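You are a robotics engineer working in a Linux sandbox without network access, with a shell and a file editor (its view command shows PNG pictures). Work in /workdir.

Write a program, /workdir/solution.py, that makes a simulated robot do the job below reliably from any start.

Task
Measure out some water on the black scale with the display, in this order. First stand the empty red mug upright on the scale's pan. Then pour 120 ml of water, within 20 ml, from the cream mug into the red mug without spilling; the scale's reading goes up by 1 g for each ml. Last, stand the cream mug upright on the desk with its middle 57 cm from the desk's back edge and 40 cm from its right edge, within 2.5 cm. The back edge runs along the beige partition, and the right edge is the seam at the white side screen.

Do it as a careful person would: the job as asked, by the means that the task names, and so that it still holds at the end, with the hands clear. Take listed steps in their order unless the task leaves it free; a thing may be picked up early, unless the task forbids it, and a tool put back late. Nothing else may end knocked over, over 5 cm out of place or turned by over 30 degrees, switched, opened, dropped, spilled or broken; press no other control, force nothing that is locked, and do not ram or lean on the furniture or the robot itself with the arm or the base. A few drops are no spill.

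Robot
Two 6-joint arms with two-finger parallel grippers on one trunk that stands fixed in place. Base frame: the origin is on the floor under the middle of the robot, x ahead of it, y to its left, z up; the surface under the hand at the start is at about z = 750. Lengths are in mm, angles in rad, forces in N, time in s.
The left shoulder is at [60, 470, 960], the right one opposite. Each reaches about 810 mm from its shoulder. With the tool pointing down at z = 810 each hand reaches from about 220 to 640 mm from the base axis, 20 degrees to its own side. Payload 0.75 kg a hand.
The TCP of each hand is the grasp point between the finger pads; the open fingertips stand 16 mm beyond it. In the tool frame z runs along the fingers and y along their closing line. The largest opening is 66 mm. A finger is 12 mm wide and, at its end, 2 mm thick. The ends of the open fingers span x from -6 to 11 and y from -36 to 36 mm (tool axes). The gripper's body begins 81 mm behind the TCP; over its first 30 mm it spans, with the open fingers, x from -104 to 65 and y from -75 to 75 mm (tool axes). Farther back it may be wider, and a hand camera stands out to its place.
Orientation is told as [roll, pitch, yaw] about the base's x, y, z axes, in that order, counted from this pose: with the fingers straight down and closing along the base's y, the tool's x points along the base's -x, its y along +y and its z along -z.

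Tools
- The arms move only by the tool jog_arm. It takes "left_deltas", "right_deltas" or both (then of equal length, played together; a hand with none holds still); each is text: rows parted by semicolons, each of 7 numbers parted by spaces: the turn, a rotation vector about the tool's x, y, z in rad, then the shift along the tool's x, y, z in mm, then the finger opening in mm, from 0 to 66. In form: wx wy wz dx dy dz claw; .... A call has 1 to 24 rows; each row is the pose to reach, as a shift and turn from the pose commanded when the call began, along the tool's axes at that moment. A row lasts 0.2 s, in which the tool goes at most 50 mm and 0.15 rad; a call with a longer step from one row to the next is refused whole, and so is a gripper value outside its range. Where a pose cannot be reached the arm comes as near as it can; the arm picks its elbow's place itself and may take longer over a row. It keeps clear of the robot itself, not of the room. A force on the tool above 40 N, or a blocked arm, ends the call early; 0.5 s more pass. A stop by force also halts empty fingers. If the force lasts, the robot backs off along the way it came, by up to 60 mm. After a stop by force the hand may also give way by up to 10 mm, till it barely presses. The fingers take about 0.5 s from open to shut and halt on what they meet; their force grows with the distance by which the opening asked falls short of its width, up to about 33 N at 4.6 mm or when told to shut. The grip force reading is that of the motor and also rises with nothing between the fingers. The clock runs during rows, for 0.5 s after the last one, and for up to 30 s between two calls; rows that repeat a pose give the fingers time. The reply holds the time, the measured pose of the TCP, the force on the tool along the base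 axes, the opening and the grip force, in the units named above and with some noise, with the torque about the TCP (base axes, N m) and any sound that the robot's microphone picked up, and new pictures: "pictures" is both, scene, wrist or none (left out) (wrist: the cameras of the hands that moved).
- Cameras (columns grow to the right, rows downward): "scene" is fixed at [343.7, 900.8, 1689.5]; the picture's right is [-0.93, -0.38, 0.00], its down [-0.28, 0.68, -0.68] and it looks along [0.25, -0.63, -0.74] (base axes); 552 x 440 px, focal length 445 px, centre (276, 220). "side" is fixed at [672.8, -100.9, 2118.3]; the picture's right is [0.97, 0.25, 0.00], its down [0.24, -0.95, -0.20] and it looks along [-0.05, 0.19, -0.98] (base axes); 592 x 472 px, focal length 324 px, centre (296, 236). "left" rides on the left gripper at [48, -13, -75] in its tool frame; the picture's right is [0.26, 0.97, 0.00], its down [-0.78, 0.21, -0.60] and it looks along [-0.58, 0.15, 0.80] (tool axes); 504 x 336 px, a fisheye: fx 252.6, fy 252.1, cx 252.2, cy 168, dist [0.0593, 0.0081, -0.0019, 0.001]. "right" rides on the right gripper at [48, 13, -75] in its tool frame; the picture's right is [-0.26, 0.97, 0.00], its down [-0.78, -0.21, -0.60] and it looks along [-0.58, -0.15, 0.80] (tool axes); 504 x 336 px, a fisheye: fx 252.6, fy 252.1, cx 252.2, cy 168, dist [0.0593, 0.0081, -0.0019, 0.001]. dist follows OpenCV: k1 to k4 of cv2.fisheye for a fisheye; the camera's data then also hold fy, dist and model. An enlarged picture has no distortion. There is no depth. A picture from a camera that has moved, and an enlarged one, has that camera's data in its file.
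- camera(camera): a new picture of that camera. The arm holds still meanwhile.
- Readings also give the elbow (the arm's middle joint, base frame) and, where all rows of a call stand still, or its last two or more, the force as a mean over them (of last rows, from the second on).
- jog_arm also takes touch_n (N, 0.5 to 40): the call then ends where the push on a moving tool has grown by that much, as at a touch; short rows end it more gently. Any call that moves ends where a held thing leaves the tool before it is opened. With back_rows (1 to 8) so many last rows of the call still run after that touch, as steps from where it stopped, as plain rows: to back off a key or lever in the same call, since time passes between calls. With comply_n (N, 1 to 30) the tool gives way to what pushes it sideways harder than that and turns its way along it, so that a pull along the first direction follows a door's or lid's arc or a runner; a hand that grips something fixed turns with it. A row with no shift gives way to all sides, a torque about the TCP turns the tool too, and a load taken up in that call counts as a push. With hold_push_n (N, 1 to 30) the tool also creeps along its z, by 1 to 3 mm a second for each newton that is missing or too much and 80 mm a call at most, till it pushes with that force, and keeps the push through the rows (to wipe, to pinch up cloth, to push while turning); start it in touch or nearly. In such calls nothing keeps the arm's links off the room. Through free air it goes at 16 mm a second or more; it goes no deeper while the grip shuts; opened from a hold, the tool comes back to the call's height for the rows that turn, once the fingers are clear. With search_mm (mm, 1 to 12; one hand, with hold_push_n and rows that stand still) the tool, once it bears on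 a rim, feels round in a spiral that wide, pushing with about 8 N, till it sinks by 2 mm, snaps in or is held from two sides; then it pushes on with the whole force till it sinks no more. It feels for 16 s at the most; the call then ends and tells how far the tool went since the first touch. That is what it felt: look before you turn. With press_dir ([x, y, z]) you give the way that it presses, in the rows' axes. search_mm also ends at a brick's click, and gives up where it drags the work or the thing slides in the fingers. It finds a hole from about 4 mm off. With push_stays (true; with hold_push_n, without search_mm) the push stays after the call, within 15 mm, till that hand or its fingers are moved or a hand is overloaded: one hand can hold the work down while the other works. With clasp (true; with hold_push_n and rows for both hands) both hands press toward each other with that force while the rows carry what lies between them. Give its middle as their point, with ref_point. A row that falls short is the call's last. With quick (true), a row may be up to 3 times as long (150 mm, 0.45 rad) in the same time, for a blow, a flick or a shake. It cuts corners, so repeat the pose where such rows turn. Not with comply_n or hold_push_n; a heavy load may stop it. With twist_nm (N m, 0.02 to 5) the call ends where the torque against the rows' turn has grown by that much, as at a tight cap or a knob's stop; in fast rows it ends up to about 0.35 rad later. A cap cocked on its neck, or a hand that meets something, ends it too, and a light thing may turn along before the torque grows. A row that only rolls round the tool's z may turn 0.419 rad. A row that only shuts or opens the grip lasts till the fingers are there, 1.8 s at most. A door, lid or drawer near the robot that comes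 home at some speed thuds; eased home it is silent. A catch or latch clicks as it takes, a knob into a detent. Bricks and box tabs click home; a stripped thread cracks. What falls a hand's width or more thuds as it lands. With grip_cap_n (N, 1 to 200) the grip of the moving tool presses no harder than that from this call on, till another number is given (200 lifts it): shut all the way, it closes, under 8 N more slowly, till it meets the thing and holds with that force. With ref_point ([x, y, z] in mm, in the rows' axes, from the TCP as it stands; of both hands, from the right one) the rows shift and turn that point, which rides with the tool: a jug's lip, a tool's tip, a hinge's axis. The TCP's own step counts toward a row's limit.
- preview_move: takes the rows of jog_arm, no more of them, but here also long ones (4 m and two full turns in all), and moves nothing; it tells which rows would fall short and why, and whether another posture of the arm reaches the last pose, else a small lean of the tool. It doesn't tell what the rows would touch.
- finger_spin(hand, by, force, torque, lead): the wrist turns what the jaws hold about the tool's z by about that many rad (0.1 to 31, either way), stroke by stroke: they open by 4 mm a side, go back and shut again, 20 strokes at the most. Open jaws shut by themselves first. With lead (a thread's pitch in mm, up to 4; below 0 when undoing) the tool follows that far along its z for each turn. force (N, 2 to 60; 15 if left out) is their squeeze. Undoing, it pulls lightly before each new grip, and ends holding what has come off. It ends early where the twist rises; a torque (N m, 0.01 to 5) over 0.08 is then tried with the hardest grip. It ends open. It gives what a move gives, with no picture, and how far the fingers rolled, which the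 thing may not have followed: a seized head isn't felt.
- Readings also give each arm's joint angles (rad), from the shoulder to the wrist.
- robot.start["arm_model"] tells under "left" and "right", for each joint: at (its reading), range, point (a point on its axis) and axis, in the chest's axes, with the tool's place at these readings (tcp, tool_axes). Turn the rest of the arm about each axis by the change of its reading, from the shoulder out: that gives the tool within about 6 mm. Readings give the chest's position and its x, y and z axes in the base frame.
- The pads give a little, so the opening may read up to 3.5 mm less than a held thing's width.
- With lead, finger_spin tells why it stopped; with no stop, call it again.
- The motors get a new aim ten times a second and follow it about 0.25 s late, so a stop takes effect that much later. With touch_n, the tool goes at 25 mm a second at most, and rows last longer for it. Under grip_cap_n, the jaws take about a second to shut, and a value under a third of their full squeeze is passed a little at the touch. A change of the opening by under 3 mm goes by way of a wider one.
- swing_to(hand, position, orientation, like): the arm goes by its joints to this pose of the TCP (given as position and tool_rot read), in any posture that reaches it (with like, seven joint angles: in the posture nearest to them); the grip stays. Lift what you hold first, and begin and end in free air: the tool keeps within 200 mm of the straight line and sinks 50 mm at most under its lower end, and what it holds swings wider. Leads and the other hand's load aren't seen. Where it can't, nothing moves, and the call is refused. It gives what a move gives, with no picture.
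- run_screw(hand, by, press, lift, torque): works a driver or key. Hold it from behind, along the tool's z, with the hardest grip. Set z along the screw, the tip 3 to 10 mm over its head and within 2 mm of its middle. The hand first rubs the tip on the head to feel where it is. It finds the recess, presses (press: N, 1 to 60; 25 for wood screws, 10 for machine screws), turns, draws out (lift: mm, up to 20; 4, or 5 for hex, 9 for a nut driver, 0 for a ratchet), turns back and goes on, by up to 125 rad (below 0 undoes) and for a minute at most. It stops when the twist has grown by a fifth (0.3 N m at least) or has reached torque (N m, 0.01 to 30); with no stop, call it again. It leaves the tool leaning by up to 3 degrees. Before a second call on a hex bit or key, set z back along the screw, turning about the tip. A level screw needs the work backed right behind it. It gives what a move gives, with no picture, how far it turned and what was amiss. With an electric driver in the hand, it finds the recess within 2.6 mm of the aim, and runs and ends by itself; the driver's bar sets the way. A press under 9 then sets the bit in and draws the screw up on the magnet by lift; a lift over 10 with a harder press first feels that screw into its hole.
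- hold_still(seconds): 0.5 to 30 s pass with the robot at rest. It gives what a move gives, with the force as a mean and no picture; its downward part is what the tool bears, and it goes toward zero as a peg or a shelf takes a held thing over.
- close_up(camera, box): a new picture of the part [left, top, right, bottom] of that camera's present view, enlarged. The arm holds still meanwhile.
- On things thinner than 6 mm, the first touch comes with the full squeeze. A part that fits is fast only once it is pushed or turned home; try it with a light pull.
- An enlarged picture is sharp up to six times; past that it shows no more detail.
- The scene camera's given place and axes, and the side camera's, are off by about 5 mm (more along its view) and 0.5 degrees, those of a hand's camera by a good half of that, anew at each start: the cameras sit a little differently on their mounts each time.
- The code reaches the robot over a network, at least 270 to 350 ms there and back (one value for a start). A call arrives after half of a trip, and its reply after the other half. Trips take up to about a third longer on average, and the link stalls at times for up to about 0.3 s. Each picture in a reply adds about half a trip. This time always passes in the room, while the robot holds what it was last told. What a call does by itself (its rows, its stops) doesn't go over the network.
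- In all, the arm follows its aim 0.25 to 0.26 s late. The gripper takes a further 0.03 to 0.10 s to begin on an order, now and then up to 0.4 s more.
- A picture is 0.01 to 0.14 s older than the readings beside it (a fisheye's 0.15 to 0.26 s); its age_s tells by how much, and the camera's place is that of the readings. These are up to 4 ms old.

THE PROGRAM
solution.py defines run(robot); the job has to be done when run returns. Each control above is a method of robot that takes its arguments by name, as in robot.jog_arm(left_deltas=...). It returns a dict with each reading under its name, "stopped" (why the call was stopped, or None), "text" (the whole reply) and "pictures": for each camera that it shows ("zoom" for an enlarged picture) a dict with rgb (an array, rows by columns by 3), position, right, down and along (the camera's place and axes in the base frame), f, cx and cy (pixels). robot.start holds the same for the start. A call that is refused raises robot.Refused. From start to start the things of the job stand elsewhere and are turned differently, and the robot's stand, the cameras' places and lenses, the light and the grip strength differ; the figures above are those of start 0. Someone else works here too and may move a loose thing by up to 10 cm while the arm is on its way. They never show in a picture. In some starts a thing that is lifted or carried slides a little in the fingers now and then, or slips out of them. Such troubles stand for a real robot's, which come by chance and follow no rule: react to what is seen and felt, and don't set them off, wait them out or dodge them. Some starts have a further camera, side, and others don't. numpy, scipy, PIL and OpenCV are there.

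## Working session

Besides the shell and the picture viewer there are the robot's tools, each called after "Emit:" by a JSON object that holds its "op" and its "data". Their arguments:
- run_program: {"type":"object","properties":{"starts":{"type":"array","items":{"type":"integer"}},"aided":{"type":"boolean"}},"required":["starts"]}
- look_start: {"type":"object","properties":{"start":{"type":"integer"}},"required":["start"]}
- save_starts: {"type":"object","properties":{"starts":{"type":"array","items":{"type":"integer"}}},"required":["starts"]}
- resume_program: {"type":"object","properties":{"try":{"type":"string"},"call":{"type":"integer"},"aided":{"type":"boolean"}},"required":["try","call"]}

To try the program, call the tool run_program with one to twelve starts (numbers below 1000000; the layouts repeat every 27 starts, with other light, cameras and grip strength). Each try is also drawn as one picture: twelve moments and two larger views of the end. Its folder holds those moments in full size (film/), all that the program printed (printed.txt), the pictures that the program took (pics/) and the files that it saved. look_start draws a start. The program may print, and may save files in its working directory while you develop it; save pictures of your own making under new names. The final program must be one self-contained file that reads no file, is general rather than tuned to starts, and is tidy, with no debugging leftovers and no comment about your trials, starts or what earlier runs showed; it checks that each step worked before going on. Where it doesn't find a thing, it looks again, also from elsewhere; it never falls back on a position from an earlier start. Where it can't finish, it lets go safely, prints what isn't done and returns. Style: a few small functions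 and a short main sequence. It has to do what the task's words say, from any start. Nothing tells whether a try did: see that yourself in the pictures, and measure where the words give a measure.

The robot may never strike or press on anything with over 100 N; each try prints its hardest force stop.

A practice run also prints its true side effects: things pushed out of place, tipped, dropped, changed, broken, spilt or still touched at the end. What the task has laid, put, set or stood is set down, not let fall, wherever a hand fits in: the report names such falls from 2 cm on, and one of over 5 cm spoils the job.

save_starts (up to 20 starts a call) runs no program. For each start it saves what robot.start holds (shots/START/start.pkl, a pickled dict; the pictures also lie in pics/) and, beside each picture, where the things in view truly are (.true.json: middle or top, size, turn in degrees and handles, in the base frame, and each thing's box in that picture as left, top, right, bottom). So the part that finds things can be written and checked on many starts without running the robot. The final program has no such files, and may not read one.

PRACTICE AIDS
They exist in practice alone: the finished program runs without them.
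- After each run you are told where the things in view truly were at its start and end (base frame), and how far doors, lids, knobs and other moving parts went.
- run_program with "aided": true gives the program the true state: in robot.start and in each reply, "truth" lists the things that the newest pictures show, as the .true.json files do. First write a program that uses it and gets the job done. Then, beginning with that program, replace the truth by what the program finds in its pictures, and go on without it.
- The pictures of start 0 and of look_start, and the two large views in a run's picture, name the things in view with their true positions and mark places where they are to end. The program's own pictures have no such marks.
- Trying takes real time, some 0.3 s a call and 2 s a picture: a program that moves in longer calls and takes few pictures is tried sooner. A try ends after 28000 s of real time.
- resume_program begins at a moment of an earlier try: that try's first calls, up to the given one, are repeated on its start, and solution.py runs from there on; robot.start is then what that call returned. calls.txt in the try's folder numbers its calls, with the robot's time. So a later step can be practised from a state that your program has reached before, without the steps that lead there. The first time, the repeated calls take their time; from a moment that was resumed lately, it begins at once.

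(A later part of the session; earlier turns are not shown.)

Emit:
{"op": "run_program", "data": {"starts": [0,1,7,12], "aided": true}}

```text
start 0: the program ran to its end; ended at 99 s after 51 calls; force stops 0; side effects: none; picture: runs/017_start0/film.png
truly, at the start (base frame, mm): mug middle [470.0, 107.0, 797.0], turned -16.0 degrees; post scale pan top [672.0, 134.0, 768.0], turned -135.0 degrees; mug middle [545.0, -117.0, 797.0], turned -135.0 degrees; spare desk top [827.0, 35.0, 750.0], turned -135.0 degrees; usb stick middle [368.0, -42.0, 754.0], turned -95.0 degrees; eraser middle [426.0, -129.0, 756.0], turned -135.0 degrees
truly, at the end (base frame, mm): mug middle [470.0, 107.0, 797.0], turned -16.0 degrees; post scale pan top [672.0, 134.0, 768.0], turned -135.0 degrees; mug middle [545.0, -117.0, 797.0], turned -135.0 degrees; spare desk top [827.0, 35.0, 750.0], turned -135.0 degrees; front right aerial middle [229.0, -719.0, 820.0], turned to -16.2 degrees (shut 0.0, open -75.0); router power plug middle [368.0, -618.0, 777.0], turned -144.0 degrees; sticky note middle [358.0, -689.0, 814.0], turned -133.0 degrees; network plug middle [286.0, -669.0, 779.0], turned -144.0 degrees; front left aerial middle [450.0, -585.0, 799.0], turned to 63.7 degrees (shut 0.0, open 75.0); pairing button middle [286.0, -742.0, 814.0], slid to -0.0 (shut 0.0, open 2.0); left aerial middle [452.0, -684.0, 835.0], turned to -11.8 degrees (shut 0.0, open -75.0); rear left aerial middle [485.0, -706.0, 824.0], turned to -0.4 degrees (shut 0.0, open 75.0); wireless router middle [374.0, -747.0, 782.0], turned -144.0 degrees; right aerial middle [262.0, -811.0, 824.0], turned to -5.1 degrees (shut 0.0, open -75.0)
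truly, parts that move: front right aerial turns from 0 (shut) to -75 (open) degrees: -16.2 at the start, -16.2 to -16.2 on the way, -16.2 at the end; front left aerial turns from 0 (shut) to 75 (open) degrees: 63.7 at the start, 63.7 to 63.7 on the way, 63.7 at the end; left aerial turns from 0 (shut) to -75 (open) degrees: -11.8 at the start, -11.8 to -11.8 on the way, -11.8 at the end; rear left aerial turns from 0 (shut) to 75 (open) degrees: -0.4 at the start, -0.4 to -0.4 on the way, -0.4 at the end; right aerial turns from 0 (shut) to -75 (open) degrees: -5.1 at the start, -5.1 to -5.1 on the way, -5.1 at the end; post scale tare button slides from 0 (shut) to 2 (open) mm: -0 at the start, -0 to -0 on the way, -0 at the end; pairing button slides from 0 (shut) to 2 (open) mm: -0 at the start, -0 to -0 on the way, -0 at the end
Not done, since the seam at the desk's right edge is not to be seen: finding the things and the edges of the desk; standing the red mug on the scale; pouring the water; standing the cream mug on its mark.
The scale shows 0 ml in the red mug. That is not the amount that was asked for.

start 1: the program ran to its end; ended at 245 s after 136 calls; force stops 6, the hardest at 40 N; side effects: none; picture: runs/017_start1/film.png
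truly, at the start (base frame, mm): mug middle [425.0, 11.0, 797.0], turned 39.0 degrees; post scale pan top [592.0, 73.0, 768.0], turned -135.0 degrees; mug middle [528.0, -158.0, 797.0], turned -135.0 degrees; spare desk top [757.0, -35.0, 750.0], turned -135.0 degrees; post scale tare button middle [479.0, 107.0, 769.0], slid to -0.0 (shut 0.0, open 2.0); usb stick middle [297.0, -113.0, 754.0], turned -95.0 degrees; eraser middle [346.0, -190.0, 756.0], turned -135.0 degrees; post scale middle [579.0, 86.0, 759.0], turned -135.0 degrees
truly, at the end (base frame, mm): mug middle [588.0, 99.0, 815.0], turned 71.0 degrees; post scale pan top [592.0, 73.0, 768.0], turned -135.0 degrees; mug middle [526.0, -151.0, 797.0], turned -149.0 degrees; spare desk top [757.0, -35.0, 750.0], turned -135.0 degrees; front left aerial middle [379.0, -656.0, 799.0], turned to 63.7 degrees (shut 0.0, open 75.0); router power plug middle [298.0, -689.0, 777.0], turned -144.0 degrees; sticky note middle [287.0, -760.0, 814.0], turned -133.0 degrees; left aerial middle [382.0, -755.0, 835.0], turned to -11.8 degrees (shut 0.0, open -75.0); network plug middle [216.0, -740.0, 779.0], turned -144.0 degrees; wi-fi button middle [238.0, -796.0, 814.0], slid to -0.0 (shut 0.0, open 2.0); front right aerial middle [158.0, -789.0, 820.0], turned to -16.2 degrees (shut 0.0, open -75.0); rear left aerial middle [414.0, -777.0, 824.0], turned to -0.4 degrees (shut 0.0, open 75.0); pairing button middle [216.0, -813.0, 814.0], slid to -0.0 (shut 0.0, open 2.0); eraser middle [346.0, -190.0, 756.0], turned -135.0 degrees
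truly, parts that move: post scale tare button slides from 0 (shut) to 2 (open) mm: -0 at the start, -0 to -0 on the way, -0 at the end; front left aerial turns from 0 (shut) to 75 (open) degrees: 63.7 at the start, 63.7 to 63.7 on the way, 63.7 at the end; left aerial turns from 0 (shut) to -75 (open) degrees: -11.8 at the start, -11.8 to -11.8 on the way, -11.8 at the end; front right aerial turns from 0 (shut) to -75 (open) degrees: -16.2 at the start, -16.2 to -16.2 on the way, -16.2 at the end; rear left aerial turns from 0 (shut) to 75 (open) degrees: -0.4 at the start, -0.4 to -0.4 on the way, -0.4 at the end; wi-fi button slides from 0 (shut) to 2 (open) mm: -0 at the start, -0 to -0 on the way, -0 at the end; pairing button slides from 0 (shut) to 2 (open) mm: -0 at the start, -0 to -0 on the way, -0 at the end
   STOP/SOUND 106 stopped in row 3 (right hand): the force on the tool passed its limit at 40 N (the readings are from after the stop); the commanded pose is now the measured one None
Trying again, since the right arm was stopped: stopped in row 3 (right hand): the force on the tool passed its limit at 40 N (the readings are from after the stop); the commanded pose is now the measured one.
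   STOP/SOUND 111 stopped in row 3 (right hand): the force on the tool passed its limit at 40 N (the readings are from after the stop); the commanded pose is now the measured one None
Trying again, since the right arm was stopped: stopped in row 3 (right hand): the force on the tool passed its limit at 40 N (the readings are from after the stop); the commanded pose is now the measured one.
   STOP/SOUND 114 stopped in row 4 (right hand): the force on the tool passed its limit at 40 N (the readings are from after the stop); the commanded pose is now the measured one None
Trying again, since the right arm was stopped: stopped in row 4 (right hand): the force on the tool passed its limit at 40 N (the readings are from after the stop); the commanded pose is now the measured one.
   STOP/SOUND 117 stopped in row 3 (right hand): the force on the tool passed its limit at 40 N (the readings are from after the stop); the commanded pose is now the measured one None
Trying again, since the right arm was stopped: stopped in row 3 (right hand): the force on the tool passed its limit at 40 N (the readings are from after the stop); the commanded pose is now the measured one.
   STOP/SOUND 120 stopped in row 3 (right hand): the force on the tool passed its limit at 40 N (the readings are from after the stop); the commanded pose is now the measured one None
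Not done, since the right arm was stopped: stopped in row 3 (right hand): the force on the tool passed its limit at 40 N (the readings are from after the stop); the commanded pose is now the measured one: pouring the water; standing the cream mug on its mark.
   STOP/SOUND 123 stopped in row 3 (right hand): the force on the tool passed its limit at 40 N (the readings are from after the stop); the commanded pose is now the measured one None
Trying again, since the right arm was stopped: stopped in row 3 (right hand): the force on the tool passed its limit at 40 N (the readings are from after the stop); the commanded pose is now the measured one.
The scale shows 0 ml in the red mug. That is not the amount that was asked for.

start 7: the program ran to its end; ended at 283 s after 167 calls; force stops 0; side effects: none; picture: runs/017_start7/film.png
truly, at the start (base frame, mm): mug middle [344.0, 138.0, 797.0], turned -143.0 degrees; post scale pan top [367.0, 320.0, 768.0], turned -90.0 degrees; mug middle [482.0, 38.0, 797.0], turned -90.0 degrees; spare desk top [510.0, 360.0, 750.0], turned -90.0 degrees; usb stick middle [240.0, -20.0, 754.0], turned -50.0 degrees; eraser middle [379.0, -40.0, 756.0], turned -90.0 degrees; post scale middle [349.0, 320.0, 759.0], turned -90.0 degrees; post scale tare button middle [263.0, 265.0, 769.0], slid to -0.0 (shut 0.0, open 2.0); lid middle [500.0, 760.0, 960.0], turned -90.0 degrees; water bottle middle [500.0, 760.0, 856.0], turned -90.0 degrees
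truly, at the end (base frame, mm): mug middle [353.0, 329.0, 815.0], turned 156.0 degrees; post scale pan top [367.0, 320.0, 768.0], turned -90.0 degrees; mug middle [338.0, 149.0, 797.0], turned -30.0 degrees; spare desk top [510.0, 360.0, 750.0], turned -90.0 degrees; post scale middle [349.0, 320.0, 759.0], turned -90.0 degrees; post scale tare button middle [263.0, 265.0, 769.0], slid to -0.0 (shut 0.0, open 2.0); microfibre cloth middle [301.0, 679.0, 753.0], its own corners [[124.0, 833.0, 743.0], [148.0, 511.0, 754.0], [470.0, 531.0, 753.0], [444.0, 853.0, 755.0]], 100% lying open; lid middle [500.0, 760.0, 960.0], turned -90.0 degrees
truly, parts that move: post scale tare button slides from 0 (shut) to 2 (open) mm: -0 at the start, -0 to -0 on the way, -0 at the end
The scale shows 123 ml in the red mug.

start 12: the program ran to its end; ended at 206 s after 117 calls; force stops 7, the hardest at 40 N; side effects: none; picture: runs/017_start12/film.png
truly, at the start (base frame, mm): mug middle [310.0, 188.0, 797.0], turned 78.0 degrees; post scale pan top [547.0, 320.0, 768.0], turned -90.0 degrees; mug middle [484.0, -30.0, 797.0], turned -90.0 degrees; spare desk top [610.0, 360.0, 750.0], turned -90.0 degrees; usb stick middle [340.0, -20.0, 754.0], turned -50.0 degrees; eraser middle [559.0, -40.0, 756.0], turned -90.0 degrees; post scale tare button middle [443.0, 265.0, 769.0], slid to -0.0 (shut 0.0, open 2.0)
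truly, at the end (base frame, mm): mug middle [552.0, 336.0, 815.0], turned 79.0 degrees; post scale pan top [547.0, 320.0, 768.0], turned -90.0 degrees; mug middle [476.0, -38.0, 797.0], turned -99.0 degrees; spare desk top [610.0, 360.0, 750.0], turned -90.0 degrees; microfibre cloth middle [401.0, 679.0, 753.0], its own corners [[224.0, 833.0, 743.0], [248.0, 511.0, 754.0], [570.0, 531.0, 753.0], [544.0, 853.0, 755.0]], 100% lying open; post scale tare button middle [443.0, 265.0, 769.0], slid to -0.0 (shut 0.0, open 2.0)
truly, parts that move: post scale tare button slides from 0 (shut) to 2 (open) mm: -0 at the start, -0 to -0 on the way, -0 at the end
ed pose is now the measured one.
   STOP/SOUND 89 stopped in row 3 (left hand): the force on the tool passed its limit at 40 N (the readings are from after the stop); the commanded pose is now the measured one None
Trying again, since the left arm was stopped: stopped in row 3 (left hand): the force on the tool passed its limit at 40 N (the readings are from after the stop); the commanded pose is now the measured one.
   STOP/SOUND 92 stopped in row 3 (left hand): the force on the tool passed its limit at 40 N (the readings are from after the stop); the commanded pose is now the measured one None
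Trying again, since the left arm was stopped: stopped in row 3 (left hand): the force on the tool passed its limit at 40 N (the readings are from after the stop); the commanded pose is now the measured one.
   STOP/SOUND 95 stopped in row 3 (left hand): the force on the tool passed its limit at 40 N (the readings are from after the stop); the commanded pose is now the measured one None
Trying again, since the left arm was stopped: stopped in row 3 (left hand): the force on the tool passed its limit at 40 N (the readings are from after the stop); the commanded pose is now the measured one.
   STOP/SOUND 98 stopped in row 3 (left hand): the force on the tool passed its limit at 40 N (the readings are from after the stop); the commanded pose is now the measured one None
Not done, since the left arm was stopped: stopped in row 3 (left hand): the force on the tool passed its limit at 40 N (the readings are from after the stop); the commanded pose is now the measured one: pouring the water; standing the cream mug on its mark.
   STOP/SOUND 101 stopped in row 3 (left hand): the force on the tool passed its limit at 40 N (the readings are from after the stop); the commanded pose is now the measured one None
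Trying again, since the left arm was stopped: stopped in row 3 (left hand): the force on the tool passed its limit at 40 N (the readings are from after the stop); the commanded pose is now the measured one.
   STOP/SOUND 104 stopped in row 4 (left hand): the force on the tool passed its limit at 40 N (the readings are from after the stop); the commanded pose is now the measured one None
Trying again, since the left arm was stopped: stopped in row 4 (left hand): the force on the tool passed its limit at 40 N (the readings are from after the stop); the commanded pose is now the measured one.
The scale shows 0 ml in the red mug. That is not the amount that was asked for.
```

```bash
cd /workdir && ls && cat build.sh && cat src/a_head.py src/b_vision.py
```

```text
build.sh
dev
old
pics
runs
shots
solution.py
src
start0
tmp
#!/bin/sh
cd /workdir
if [ "$1" = final ]; then cat src/[a-g]_*.py > solution.py
else cat src/[a-g]_*.py dev/rec.py dev/trace.py > solution.py; for x in "$@"; do echo "$x" >> solution.py; done; fi
python -c "import ast;ast.parse(open('/workdir/solution.py').read())"
"""Stand the red mug on the scale, pour 120 ml into it from the cream mug, and set the cream mug down at its mark.

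Lengths are in mm, angles in rad, and places are in the robot's base frame.
"""
import collections
import contextlib
import copy
import itertools

import cv2
import numpy as np
from scipy.ndimage import gaussian_filter1d, maximum_filter, uniform_filter1d
from scipy.spatial.distance import cdist
from scipy.spatial.transform import Rotation

AMOUNT, FROM_BACK, FROM_RIGHT = 120, 570.0, 400.0
DESK_Z, SCALE_Z = 750.0, 768.0
MUG_R, MUG_H, WALL_R, HANDLE_R = 39.0, 95.0, 37.0, 77.0
SCALE_HALF, DISPLAY_HALF = np.array([110.0, 85.0]), np.array([12.0, 30.0])
PAN_AT, DISPLAY_AT = np.array([18.0, 0.0, 0.0]), np.array([-86.5, 0.0, 0.0])
SCREEN_LENGTH, SCREEN_H = 505.0, 200.0
PLATFORM_X, PLATFORM_Z = 165.0, 835.0
X, Y, Z = np.eye(3)
DOWN = np.diag([-1.0, 1.0, -1.0])
CUBE = np.array(list(itertools.product((-1.0, 1.0), repeat=3)))
DEG = np.pi / 180


class Failure(Exception):
    """The job cannot be finished."""


class Mishap(Failure):
    """Something went amiss that another try may mend."""


# ---------------------------------------------------------------- geometry

def norm(v):
    return np.linalg.norm(v, axis=-1)


def unit(v):
    return v / (norm(v)[..., None] + 1e-12)


def turn(vector):
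    return Rotation.from_rotvec(vector).as_matrix()


def turn_of(matrix):
    return Rotation.from_matrix(matrix).as_rotvec()


def spin(axis, angle):
    c, s = np.cos(angle), np.sin(angle)
    return np.array([[c, 0, s], [0, 1, 0], [-s, 0, c]] if axis is Y else [[c, -s, 0], [s, c, 0], [0, 0, 1]])


def compose(pose, local):
    return pose[0] + pose[1] @ local[0], pose[1] @ local[1]


def between(start, end, share):
    return start[0] + share * (end[0] - start[0]), turn(share * turn_of(end[1] @ start[1].T)) @ start[1]


def heading(angle):
    return np.stack([np.cos(angle), np.sin(angle), np.zeros_like(angle, float)], -1)


def azimuth(v):
    return np.arctan2(v[..., 1], v[..., 0])


def wrap(angle):
    return (angle + np.pi) % (2 * np.pi) - np.pi


def grid(*axes):
    return np.stack(np.meshgrid(*axes, indexing='ij'), -1).astype(float)


# ---------------------------------------------------------------- fitting models to pictures

LIGHT, YELLOW, RED = range(3)
STEP, RIDGE = 1, 2


class Body:
    """A pose that pictures may correct; spread tells how far off it may be (three shifts, three turns)."""

    def __init__(self, p, R, spread):
        self.place(p, R, spread)

    def place(self, p, R, spread):
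        self.p, self.R = np.array(p, float), np.array(R)
        self.guess, self.spread = (self.p, self.R), np.array(spread, float)

    def drift(self):
        return np.r_[self.p - self.guess[0], turn_of(self.R @ self.guess[1].T)]

    def at(self, local):
        return self.p + np.asarray(local) @ self.R.T


class View:
    """A picture as light, yellowness and redness. Its mount is the camera's true place and its turn from its data."""

    def __init__(self, picture, white, mount):
        self.picture, self.mount = picture, mount
        r, g, b = cv2.split(picture['rgb'].astype(np.float32) / np.float32(white))
        self.channels = [cv2.GaussianBlur(c, (0, 0), 0.7) for c in ((r + g + b) / 3, g - b, r - g)]

    def project(self, points):
        pic = self.picture
        q = (points - self.mount.p) @ self.mount.R @ np.array([pic['right'], pic['down'], pic['along']]).T
        if pic.get('model') == 'fisheye':
            off = np.hypot(q[..., 0], q[..., 1]) + 1e-9
            angle = np.minimum(np.arctan2(off, q[..., 2]), 1.5)
            scale = angle * np.polyval([*pic['dist'][::-1], 1], angle ** 2) / off
        else:
            scale = 1 / np.maximum(q[..., 2], 1e-3)
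        return q[..., :2] * scale[..., None] * [pic['f'], pic.get('fy', pic['f'])] + [pic['cx'], pic['cy']]

    def sample(self, image, pixels):
        """Values of an image at these pixels; nan outside it."""
        flat = np.clip(pixels, -9, 9999).reshape(-1, pixels.shape[-2], 2).astype(np.float32)
        parts = [cv2.remap(image, flat[i:i + 30000], None, cv2.INTER_LINEAR, borderValue=np.nan)
                 for i in range(0, len(flat), 30000)]
        return np.concatenate(parts).reshape(pixels.shape[:-1])

    def read(self, channel, points):
        return self.sample(self.channels[channel], self.project(points))


def white_of(picture):
    """The colour of the plain bright surfaces in a whole picture."""
    pixels = picture['rgb'].reshape(-1, 3)[::7].astype(float)
    return np.median(pixels[pixels.min(1) >= np.percentile(pixels.min(1), 70)], axis=0)


def find_edge(view, points, tangents, inner, channel, kind, least, reach):
    """Looks across a model curve for its step or ridge; gives the curve's normals, the hits and which are good."""
    pixels = view.project(points)
    along = unit(view.project(points + tangents) - pixels)
    normals = along[:, ::-1] * [1, -1]
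    normals *= np.sign(np.sum(normals * (pixels - view.project(inner)), -1, keepdims=True))
    per_mm = view.picture['f'] / norm(points - view.mount.p).mean()
    reach = max(reach * per_mm, 2.5)
    width = max(1.0, reach / 12, (0.4 if kind == STEP else 1.0) * per_mm)
    count = int(2 * reach / width) + 8
    offsets = np.arange(-count, count + 1) * width / 2
    profile = view.sample(view.channels[abs(channel)], pixels[:, None] + offsets[:, None] * normals[:, None])
    response = -gaussian_filter1d(profile, 2, order=kind, truncate=3) * (5 if kind == STEP else 12) * np.sign(least)
    response = np.nan_to_num(response)
    favoured = np.minimum(response, 6 * abs(least)) + 0.1 * response
    best = np.argmax((favoured * np.exp(-(offsets / reach) ** 2))[:, 7:-7], axis=1) + 7
    rows = np.arange(len(points))
    for _ in range(3):
        best = np.clip(best + np.sign(response[rows, best + 1] - response[rows, best - 1]).astype(int)
                       * (np.maximum(response[rows, best + 1], response[rows, best - 1]) > response[rows, best]),
                       1, 2 * count - 1)
    before, peak, after = (response[rows, best + k] for k in (-1, 0, 1))
    shift = offsets[best] + np.clip((before - after) / (before + after - 2 * peak - 1e-9), -1, 1) * width / 4
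    good = (peak > abs(least)) & (before > 0) & (after > 0)
    return normals, pixels + shift[:, None] * normals, good, per_mm


def adjust(pairs, bodies, covariance, reaches=(14, 10, 7, 5, 3.5, 2.5, 2.5)):
    """Moves the bodies, things or camera mounts, till the outline of each pair's thing lies on its view's edges.

    Gives the share of each outline that found its edge, and the bodies' covariance after the fit.
    """
    slot = {body: slice(6 * i, 6 * i + 6) for i, body in enumerate(bodies)}
    stiffness = np.linalg.inv(covariance)
    for reach in reaches:
        rows, misses, noises, owners = [], [], [], []
        totals = np.zeros(len(pairs))
        for i, (thing, view) in enumerate(pairs):
            for points, tangents, inner, *look in thing.curves(view.mount.p):
                normals, hits, good, per_mm = find_edge(view, points, tangents, inner, *look, reach)
                totals[i] += len(points)
                points, normals, hits = points[good], normals[good], hits[good]
                pixels = view.project(points)
                slope = np.stack([np.sum((view.project(points + e) - pixels) * normals, -1) for e in (X, Y, Z)], -1)
                row = np.zeros((len(points), len(stiffness)))
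                for body, sign in ((thing, 1), (view.mount, -1)):
                    if body in slot:
                        row[:, slot[body]] = sign * np.c_[slope, np.cross(points - body.p, slope)]
                rows.append(row / per_mm)
                misses.append(np.sum((hits - pixels) * normals, -1) / per_mm)
                noises.append(np.full(len(points), 0.6 + 0.5 / per_mm))
                owners.append(np.full(len(points), i))
        rows, misses, noises, owners = map(np.concatenate, (rows, misses, noises, owners))
        pull = stiffness @ np.concatenate([body.drift() for body in bodies])
        change = np.zeros(len(stiffness))
        for slack in (1.0, 0.6, 0.4, 0.25, 0.25):
            rest = misses - rows @ change
            weights = 1 / (1 + (rest / (slack * reach + noises / 2)) ** 2) ** 2 / (2.5 * noises) ** 2
            information = (rows.T * weights) @ rows + stiffness
            change = np.linalg.solve(information, (rows.T * weights) @ misses - pull)
        for body in bodies:
            body.p, body.R = body.p + change[slot[body]][:3], turn(change[slot[body]][3:]) @ body.R
    close = np.abs(misses - rows @ change) < noises
    return np.bincount(owners[close], minlength=len(pairs)) / totals, np.linalg.inv(information)


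def fitted(thing, p, R, view):
    """A copy of a thing, fitted to one picture from this pose on, with the share of its outline that was found."""
    trial = copy.copy(thing)
    trial.place(p, R, thing.spread)
    trial.share = adjust([(trial, view)], [trial], np.diag(trial.spread ** 2))[0][0]
    return trial


def aim(view, things, widest):
    """Turns a camera, whose data may be far off, to where the things' outlines show the most contrast."""
    turns = turn(grid(*[np.linspace(-widest, widest, 15)] * 3).reshape(-1, 3))
    eye, scores = view.mount.p, 0
    for thing in things:
        for points, tangents, inner, channel, kind, least in thing.curves(eye):
            if kind == STEP:
                rays = unit(points - eye)[::2]
                across = unit(np.cross(points - eye, tangents))[::2]
                across *= 0.115 * widest * np.sign(np.sum(across * (points - inner)[::2], -1, keepdims=True))
                inside, outside = (view.read(channel, eye + 300 * (rays + k * across) @ turns) for k in (-1, 1))
                scores = scores + np.nan_to_num(np.clip((inside - outside) / (2 * least), -1, 1)).sum(1)
    scores = scores - 6 * norm(turn_of(turns)) / widest
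    view.mount.R = turns[np.argmax(scores)] @ view.mount.R


def peaks(scores, places, count, apart):
    """Indices of the best scores, no two of them at nearby places."""
    scores, found = scores.copy(), []
    for _ in range(count):
        found.append(int(np.argmax(scores)))
        scores[norm(places - places[found[-1]]) < apart] = -np.inf
    return found


# ---------------------------------------------------------------- the things

STANDING = [80, 80, 0.3, 0.002, 0.002, 0.002]
LYING = [80, 80, 0.3, 0.002, 0.002, 0.5]
HELD = [8, 8, 8, 0.12, 0.12, 0.12]
EXACT = [0.3, 0.3, 0.3, 0.0003, 0.0003, 0.0003]


class Mug(Body):
    """Its place is the middle of its foot; its z runs up its axis and its x towards the handle."""

    def __init__(self, name, mass):
        super().__init__(Z * DESK_Z, np.eye(3), STANDING)
        self.name, self.mass, self.holder, self.hold = name, mass, None, None

    def note_hold(self, arm):
        """Notes the pose of the tool that holds it, in its own axes."""
        p, R = arm.pose()
        self.holder, self.hold = arm, ((p - self.p) @ self.R, self.R.T @ R)

    def stand(self, foot, R):
        self.holder = None
        self.place(foot, R, STANDING)

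    def ride(self):
        p, R = self.holder.pose()
        self.place(p - R @ self.hold[1].T @ self.hold[0], R @ self.hold[1].T, HELD)

    def tint(self, view):
        """How much each pixel looks like this mug's glaze, from 0 to 1."""
        light, yellow, red = view.channels
        if self.name == 'red':
            return np.clip((red - 0.08) / 0.15, 0, 1) * (yellow < 0.3 * red + 0.05)
        return np.clip((yellow - 0.04) / 0.08, 0, 1) * (red < 0.6 * yellow + 0.03) * (light > 0.45)

    def curves(self, eye):
        local = (eye - self.p) @ self.R
        facing, half = azimuth(local), np.arccos(min(MUG_R / norm(local[:2]), 0.99))
        near = facing + np.linspace(-half, half, 22)[1:-1]
        far = facing + np.linspace(half, 2 * np.pi - half, 26)[1:-1]
        glaze = (RED, STEP, 0.08) if self.name == 'red' else (YELLOW, STEP, 0.04)
        middle, top = self.at(Z * MUG_H / 2), self.at(Z * MUG_H)

        def arc(angles, radius, height):
            return self.at(radius * heading(angles) + height * Z), heading(angles + np.pi / 2) @ self.R.T

        sides = MUG_R * heading(facing + np.array([[half], [-half]])) + np.linspace(10, MUG_H - 6, 12)[:, None] * Z
        found = [(self.at(sides.reshape(-1, 3)), self.R[:, 2], middle, *glaze),
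                 (*arc(near if local[2] > 0 else far, MUG_R - 1, 1.0), middle, *glaze)]
        if local[2] < MUG_H + 0.1 * norm(local):
            return found + [(*arc(near, MUG_R - 0.5, MUG_H - 0.5), middle, *glaze)]
        if self.name == 'red':
            return found + [(*arc(near, WALL_R, MUG_H), top, RED, STEP, -0.08),
                            (*arc(far, WALL_R - 0.8, MUG_H - 0.5), top, LIGHT, RIDGE, 0.04)]
        return found + [(*arc(np.r_[near, far], WALL_R, MUG_H - 0.5), top, LIGHT, RIDGE, 0.03),
                        (*arc(far[::2], MUG_R - 0.5, MUG_H - 0.5), middle, *glaze)]

    def candidates(self, view, feet):
        """The few of these places at which an upright mug best explains the picture's colours."""
        towards = view.mount.p - feet
        facing = azimuth(towards)[:, None]
        half = np.arccos(np.minimum(MUG_R / norm(towards[:, :2]), 0.99))[:, None]
        spots = [(a, 0) for a in (-0.7, -0.35, 0, 0.35, 0.7)] + [(a, h) for a in (-1, 1) for h in (0.2, 0.5, 0.8)]
        spots += [(a, 1) for a in ((-0.6, -0.3, 0, 0.3, 0.6) if self.name == 'red' else (-1.7, -1.35, 1.35, 1.7, 2))]
        angles, heights = np.array(spots).T
        outwards = heading(facing + half * angles)
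        rim = feet[:, None] + MUG_R * outwards + heights[:, None] * MUG_H * Z
        across = outwards + np.outer((heights == 1) * 1.0 - (heights == 0), Z)
        if self.name == 'red':
            across[:, heights == 1] -= 2 * outwards[:, heights == 1]
        tint = self.tint(view).astype(np.float32)
        inside, outside = (view.sample(tint, view.project(rim + k * across)) for k in (-5, 5))
        scores = np.nan_to_num(inside - outside).mean(1)
        return [(foot, np.eye(3)) for foot in feet[peaks(scores, feet, 3, 30)]]

    def find_handle(self, views):
        """Turns the mug about its axis to where the pictures show its handle, or at least leave room for it."""
        angles = np.arange(72) * 5 * DEG
        bow = np.array([(50, 84), (58, 83), (66, 77), (71, 66), (70, 54), (64, 41), (55, 30), (48, 24)])
        points = self.at(heading(angles)[:, None] * bow[:, :1] + bow[:, 1:] * Z)
        body = self.at((heading(angles)[:, None] * (MUG_R + 2) + np.outer([0, MUG_H], Z)).reshape(-1, 3))
        scores = np.zeros(len(angles))
        for view in views:
            telling = np.ones(view.channels[0].shape, np.uint8)
            hull = cv2.convexHull(np.clip(view.project(body), -5000, 5000).round().astype(np.int32))
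            cv2.fillConvexPoly(telling, hull, 0)
            tint = self.tint(view)
            evidence = np.where(tint > 0, 1.5 * tint - 0.5, -0.5 * (view.channels[LIGHT] > 0.5)) * telling
            scores += np.nan_to_num(view.sample(evidence.astype(np.float32), view.project(points))).mean(1)
        scores = gaussian_filter1d(scores, 1, mode='wrap')
        self.place(self.p, self.R @ turn(Z * angles[np.argmax(scores)]), self.spread)
        return scores.max() - scores[np.abs(wrap(angles - angles[np.argmax(scores)])) > 50 * DEG].max()


def rectangle(half, margin, count):
    """Points on a rectangle's sides, short of its corners, with their tangents and outward directions."""
    spread = np.linspace(-1, 1, count)[:, None]
    sides = [(sign * half[i] * out + spread * (half[1 - i] - margin) * along, along, sign * out)
             for i, (out, along) in enumerate(((X, Y), (Y, X))) for sign in (-1, 1)]
    return [np.concatenate([np.broadcast_to(side[k], (count, 3)) for side in sides]) for k in range(3)]


GLYPHS = """
....+++.... ....+++.... ...++++.... ...++++.... ......+++.. ..+++++++.. ....+++.... .+++++++++. ...++++.... ...++++....
..+#####+.. ...+###+... ..+#####+.. .++#####+.. .....+###+. .########+. ..++####+.. +#########. .++#####+.. ..+#####+..
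.+###+###+. .+#####+... .+#######+. .+#######+. ....+####+. .###++++++. ..#######+. +#########. .+##++###+. .+###+###+.
.+##...##+. .+#++##+... .##+...###. +##+..+##+. ....+####.. .##+....... .+##+..##+. ......+##+. +##+...###. +##+..+##+.
.##+...+##. .++.+##+... .+++...+##. .++....##+. ...+#++##.. .##+....... .##+....... ......+##.. +##+...###. +##+...+##.
+##+...+##. ....+##+... .......###. ......+##+. ..+##++##.. .##+++++... +##+.++.... .....+##+.. .##+..+##+. +##+...+##+
+##+...+##+ ....+##+... ......+##+. ....++##+.. ..+#+.+##.. .########.. +##++###+.. .....+#+... .+###+##+.. +##+...+##+
+##+...+##+ ....+##+... .....+##+.. ...+###+... .+#+..+##.. +###++###+. +####+###+. ....+##+... ..+#####+.. .###+++###+
+##+...+##+ ....+##+... ...++##+... ....++###+. +##+..+##.. .+++...###. +##+...+##. ....+#+.... .+##+.+##+. .+########+
.##+...+##. ....+##+... ..+###+.... .......###. +##++++##++ .......+##+ +##+...+##+ ...+##+.... +##+...+##. ...+++++##+
.##+...+##. ....+##+... ..###+..... .++....+##. +########## .......+##+ .##+...+##+ ...+##..... +##+...+##+ .......+##.
.+##...##+. ....+##+... .+##+...... +##+...+##. ++++++###++ +##+...+##. .+##...+##. ...##+..... +##+...+##+ .+#+..+##+.
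.+###+###+. .++++##+++. +####+++++. .###+++##+. ......+##.. .###+++##+. .+##+++##+. ...##+..... .###+++##+. .+##++###+.
..+#####+.. .#########+ +#########+ .+######+.. ......+##.. .+######+.. ..+#####+.. ..+##+..... .+######+.. ..######+..
....+++.... .+++++++++. .+++++++++. ...+++++... .......++.. ...+++++... ....++++... ...+++..... ...+++++... ...++++....
""".split()


def glyph(digit, blur):
    """How a digit of the display looks, at two pixels a millimetre."""
    light = np.float32([[-'.+#'.index(spot) for spot in line] for line in GLYPHS[digit::10]])
    return cv2.GaussianBlur(cv2.resize(np.pad(light, 2), None, fx=2, fy=2), (0, 0), blur)[4:-4, 4:-4]


class Scale(Body):
    """Its place is the middle of its top; its x runs from the display towards the pan."""
    name = 'scale'

    def __init__(self):
        super().__init__(Z * SCALE_Z, np.eye(3), LYING)

    def curves(self, eye):
        points, tangents, outwards = rectangle(SCALE_HALF, 22, 16)
        points = points - 3.0 * Z * (np.sum((eye - self.at(points)) @ self.R * outwards, -1) > 0)[:, None]
        pane, pane_tangents, _ = rectangle(DISPLAY_HALF, 3, 8)
        return [(self.at(points), tangents @ self.R.T, self.p, LIGHT, STEP, -0.12),
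                (self.at(pane + DISPLAY_AT), pane_tangents @ self.R.T, self.at(DISPLAY_AT), LIGHT, STEP, 0.15)]

    def candidates(self, view, places):
        """The few places and turns at which a dark slab with a pale green display best explains the picture."""
        light, _, red = view.channels
        green = (np.clip(-red / 0.08, 0, 1) * np.clip((light - 0.5) / 0.2, 0, 1)).astype(np.float32)
        around = 10 * heading(np.arange(6) * 60 * DEG)
        scores = np.nan_to_num(view.sample(green, view.project(places[:, None] + around))).mean(1)
        displays = places[peaks(scores, places, 40, 12)]
        turns = turn(np.arange(72)[:, None] * 5 * DEG * Z)
        rim, _, outwards = rectangle(SCALE_HALF, 22, 5)
        pane, _, pane_outwards = rectangle(DISPLAY_HALF, 5, 3)
        pale = np.r_[rim + 8 * outwards - DISPLAY_AT, pane - 4 * pane_outwards]
        dark = np.r_[rim - 6 * outwards - DISPLAY_AT, pane + 5 * pane_outwards]
        pale, dark = (view.read(LIGHT, displays[:, None, None] + spots @ turns.transpose(0, 2, 1)) for spots in (pale, dark))
        scores = np.nan_to_num(np.clip(pale - dark, -0.4, 0.4)).mean(-1)
        best = peaks(scores.max(1), displays, 3, 30)
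        return [(displays[i] - turns[scores[i].argmax()] @ DISPLAY_AT, turns[scores[i].argmax()]) for i in best]

    def display(self, view):
        """The three digits that a picture shows, and how well the worst of them matches."""
        face = view.read(LIGHT, self.at(DISPLAY_AT + grid(np.arange(13.5, -9, -0.5), np.arange(29, -12, -0.5), [0])[:, :, 0]))
        face = np.nan_to_num(face)
        scores = np.array([[[cv2.matchTemplate(face[:, left:left + 36], glyph(digit, blur), cv2.TM_CCOEFF_NORMED)
                             for digit in range(10)] for left in (0, 22, 44)] for blur in (0.5, 1.5, 2.5)])
        scores = maximum_filter(scores, (1, 1, 1, 3, 3)).transpose(0, 3, 4, 1, 2).reshape(-1, 3, 10)
        best = scores[np.argmax(scores.max(2).sum(1))]
        return int(best.argmax(1) @ [100, 10, 1]), best.max(1).min()

    def covers(self, points):
        return np.all(np.abs((points - self.p) @ self.R)[..., :2] < SCALE_HALF, axis=-1)


class Desk(Body):
    """Its place is its back right corner; its x runs towards the back and its y to the left."""
    name = 'desk'

    def __init__(self):
        super().__init__(Z * DESK_Z, np.eye(3), EXACT)

    def curves(self, eye):
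        back = [np.outer(np.linspace(y, y + 180, 10), Y) for y in range(100, 900, 200)]
        seam = np.outer(np.linspace(-SCREEN_LENGTH - 15, -SCREEN_LENGTH - 215, 30), X)
        return [(self.at(seam), self.R[:, 0], self.at(seam + 20 * Y), LIGHT, RIDGE, -0.02)] + [
            (self.at(part), self.R[:, 1], self.at(part - 20 * X), YELLOW, STEP, -0.06) for part in back]

    @staticmethod
    def colours(view, points):
        """How beige, and how plainly pale, a picture is at these points."""
        beige = np.clip(np.minimum(view.read(RED, points) / 0.06, view.read(YELLOW, points) / 0.1), 0, 1)
        return np.nan_to_num(beige), (beige < 0.4) & (view.read(LIGHT, points) > 0.45)

    def find_back(self, views, scale):
        """Puts the back edge where grey turns to beige along a line; gives how clearly it does."""
        turns = turn((azimuth(scale.R[:, 0]) + np.arange(-40, 41) * DEG)[:, None] * Z)
        spots = grid(np.arange(150, 900, 4), np.arange(-450, 451, 30), [DESK_Z - SCALE_Z])[:, :, 0]
        points = scale.p + np.einsum('aij,bcj->abci', turns, spots)
        scores = 0
        for view in views:
            beige, pale = self.colours(view, points)
            scores = scores + (beige[:, 6:] * beige[:, 4:-2] * pale[:, :-6] * pale[:, 1:-5]).sum(-1)
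        angle, step = np.unravel_index(np.argmax(gaussian_filter1d(scores, 1)), scores.shape)
        self.place(points[angle, step + 3, 15], turns[angle], EXACT)
        return scores.max()

    def find_screen(self, views):
        """Slides the corner along the back edge to where the screen cuts off the partition; gives how clearly."""
        offsets = np.arange(-1200, -100, 5)
        points = self.at(grid([0], offsets, np.arange(30, 131, 10))[0])
        scores = 0
        for view in views:
            beige, pale = (uniform_filter1d(part * 1.0, 8, axis=0) for part in self.colours(view, points))
            from_left, from_right = ((np.roll(beige, -k, 0) * np.roll(pale, k, 0)).mean(1) for k in (4, -4))
            scores = scores + np.where((view.mount.p - self.p) @ self.R[:, 1] > offsets, from_left, from_right)
        best = np.argmax(scores[8:-8]) + 8
        self.place(self.at(offsets[best] * Y), self.R, EXACT)
        return scores[best]

    def find_seam(self, views):
        """Slides the corner onto the thin dark line before the screen; gives how far that stands out."""
        offsets = np.arange(-90, 90, 1.0)
        points = self.at(grid(np.arange(-SCREEN_LENGTH - 215, -SCREEN_LENGTH - 15, 5), offsets, [0])[:, :, 0])
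        scores = 0
        for view in views:
            light = view.read(LIGHT, points)
            sides = np.minimum(np.roll(light, -6, 1), np.roll(light, 6, 1))
            dark = np.clip(np.nan_to_num(sides - light) * (sides > 0.5) / 0.05, 0, 1)
            scores = scores + gaussian_filter1d(dark.sum(0), 2)
        best = np.argmax(scores)
        self.place(self.at(offsets[best] * Y), self.R, EXACT)
        return scores[best] / (2 + scores[np.abs(offsets - offsets[best]) > 20].max())
```

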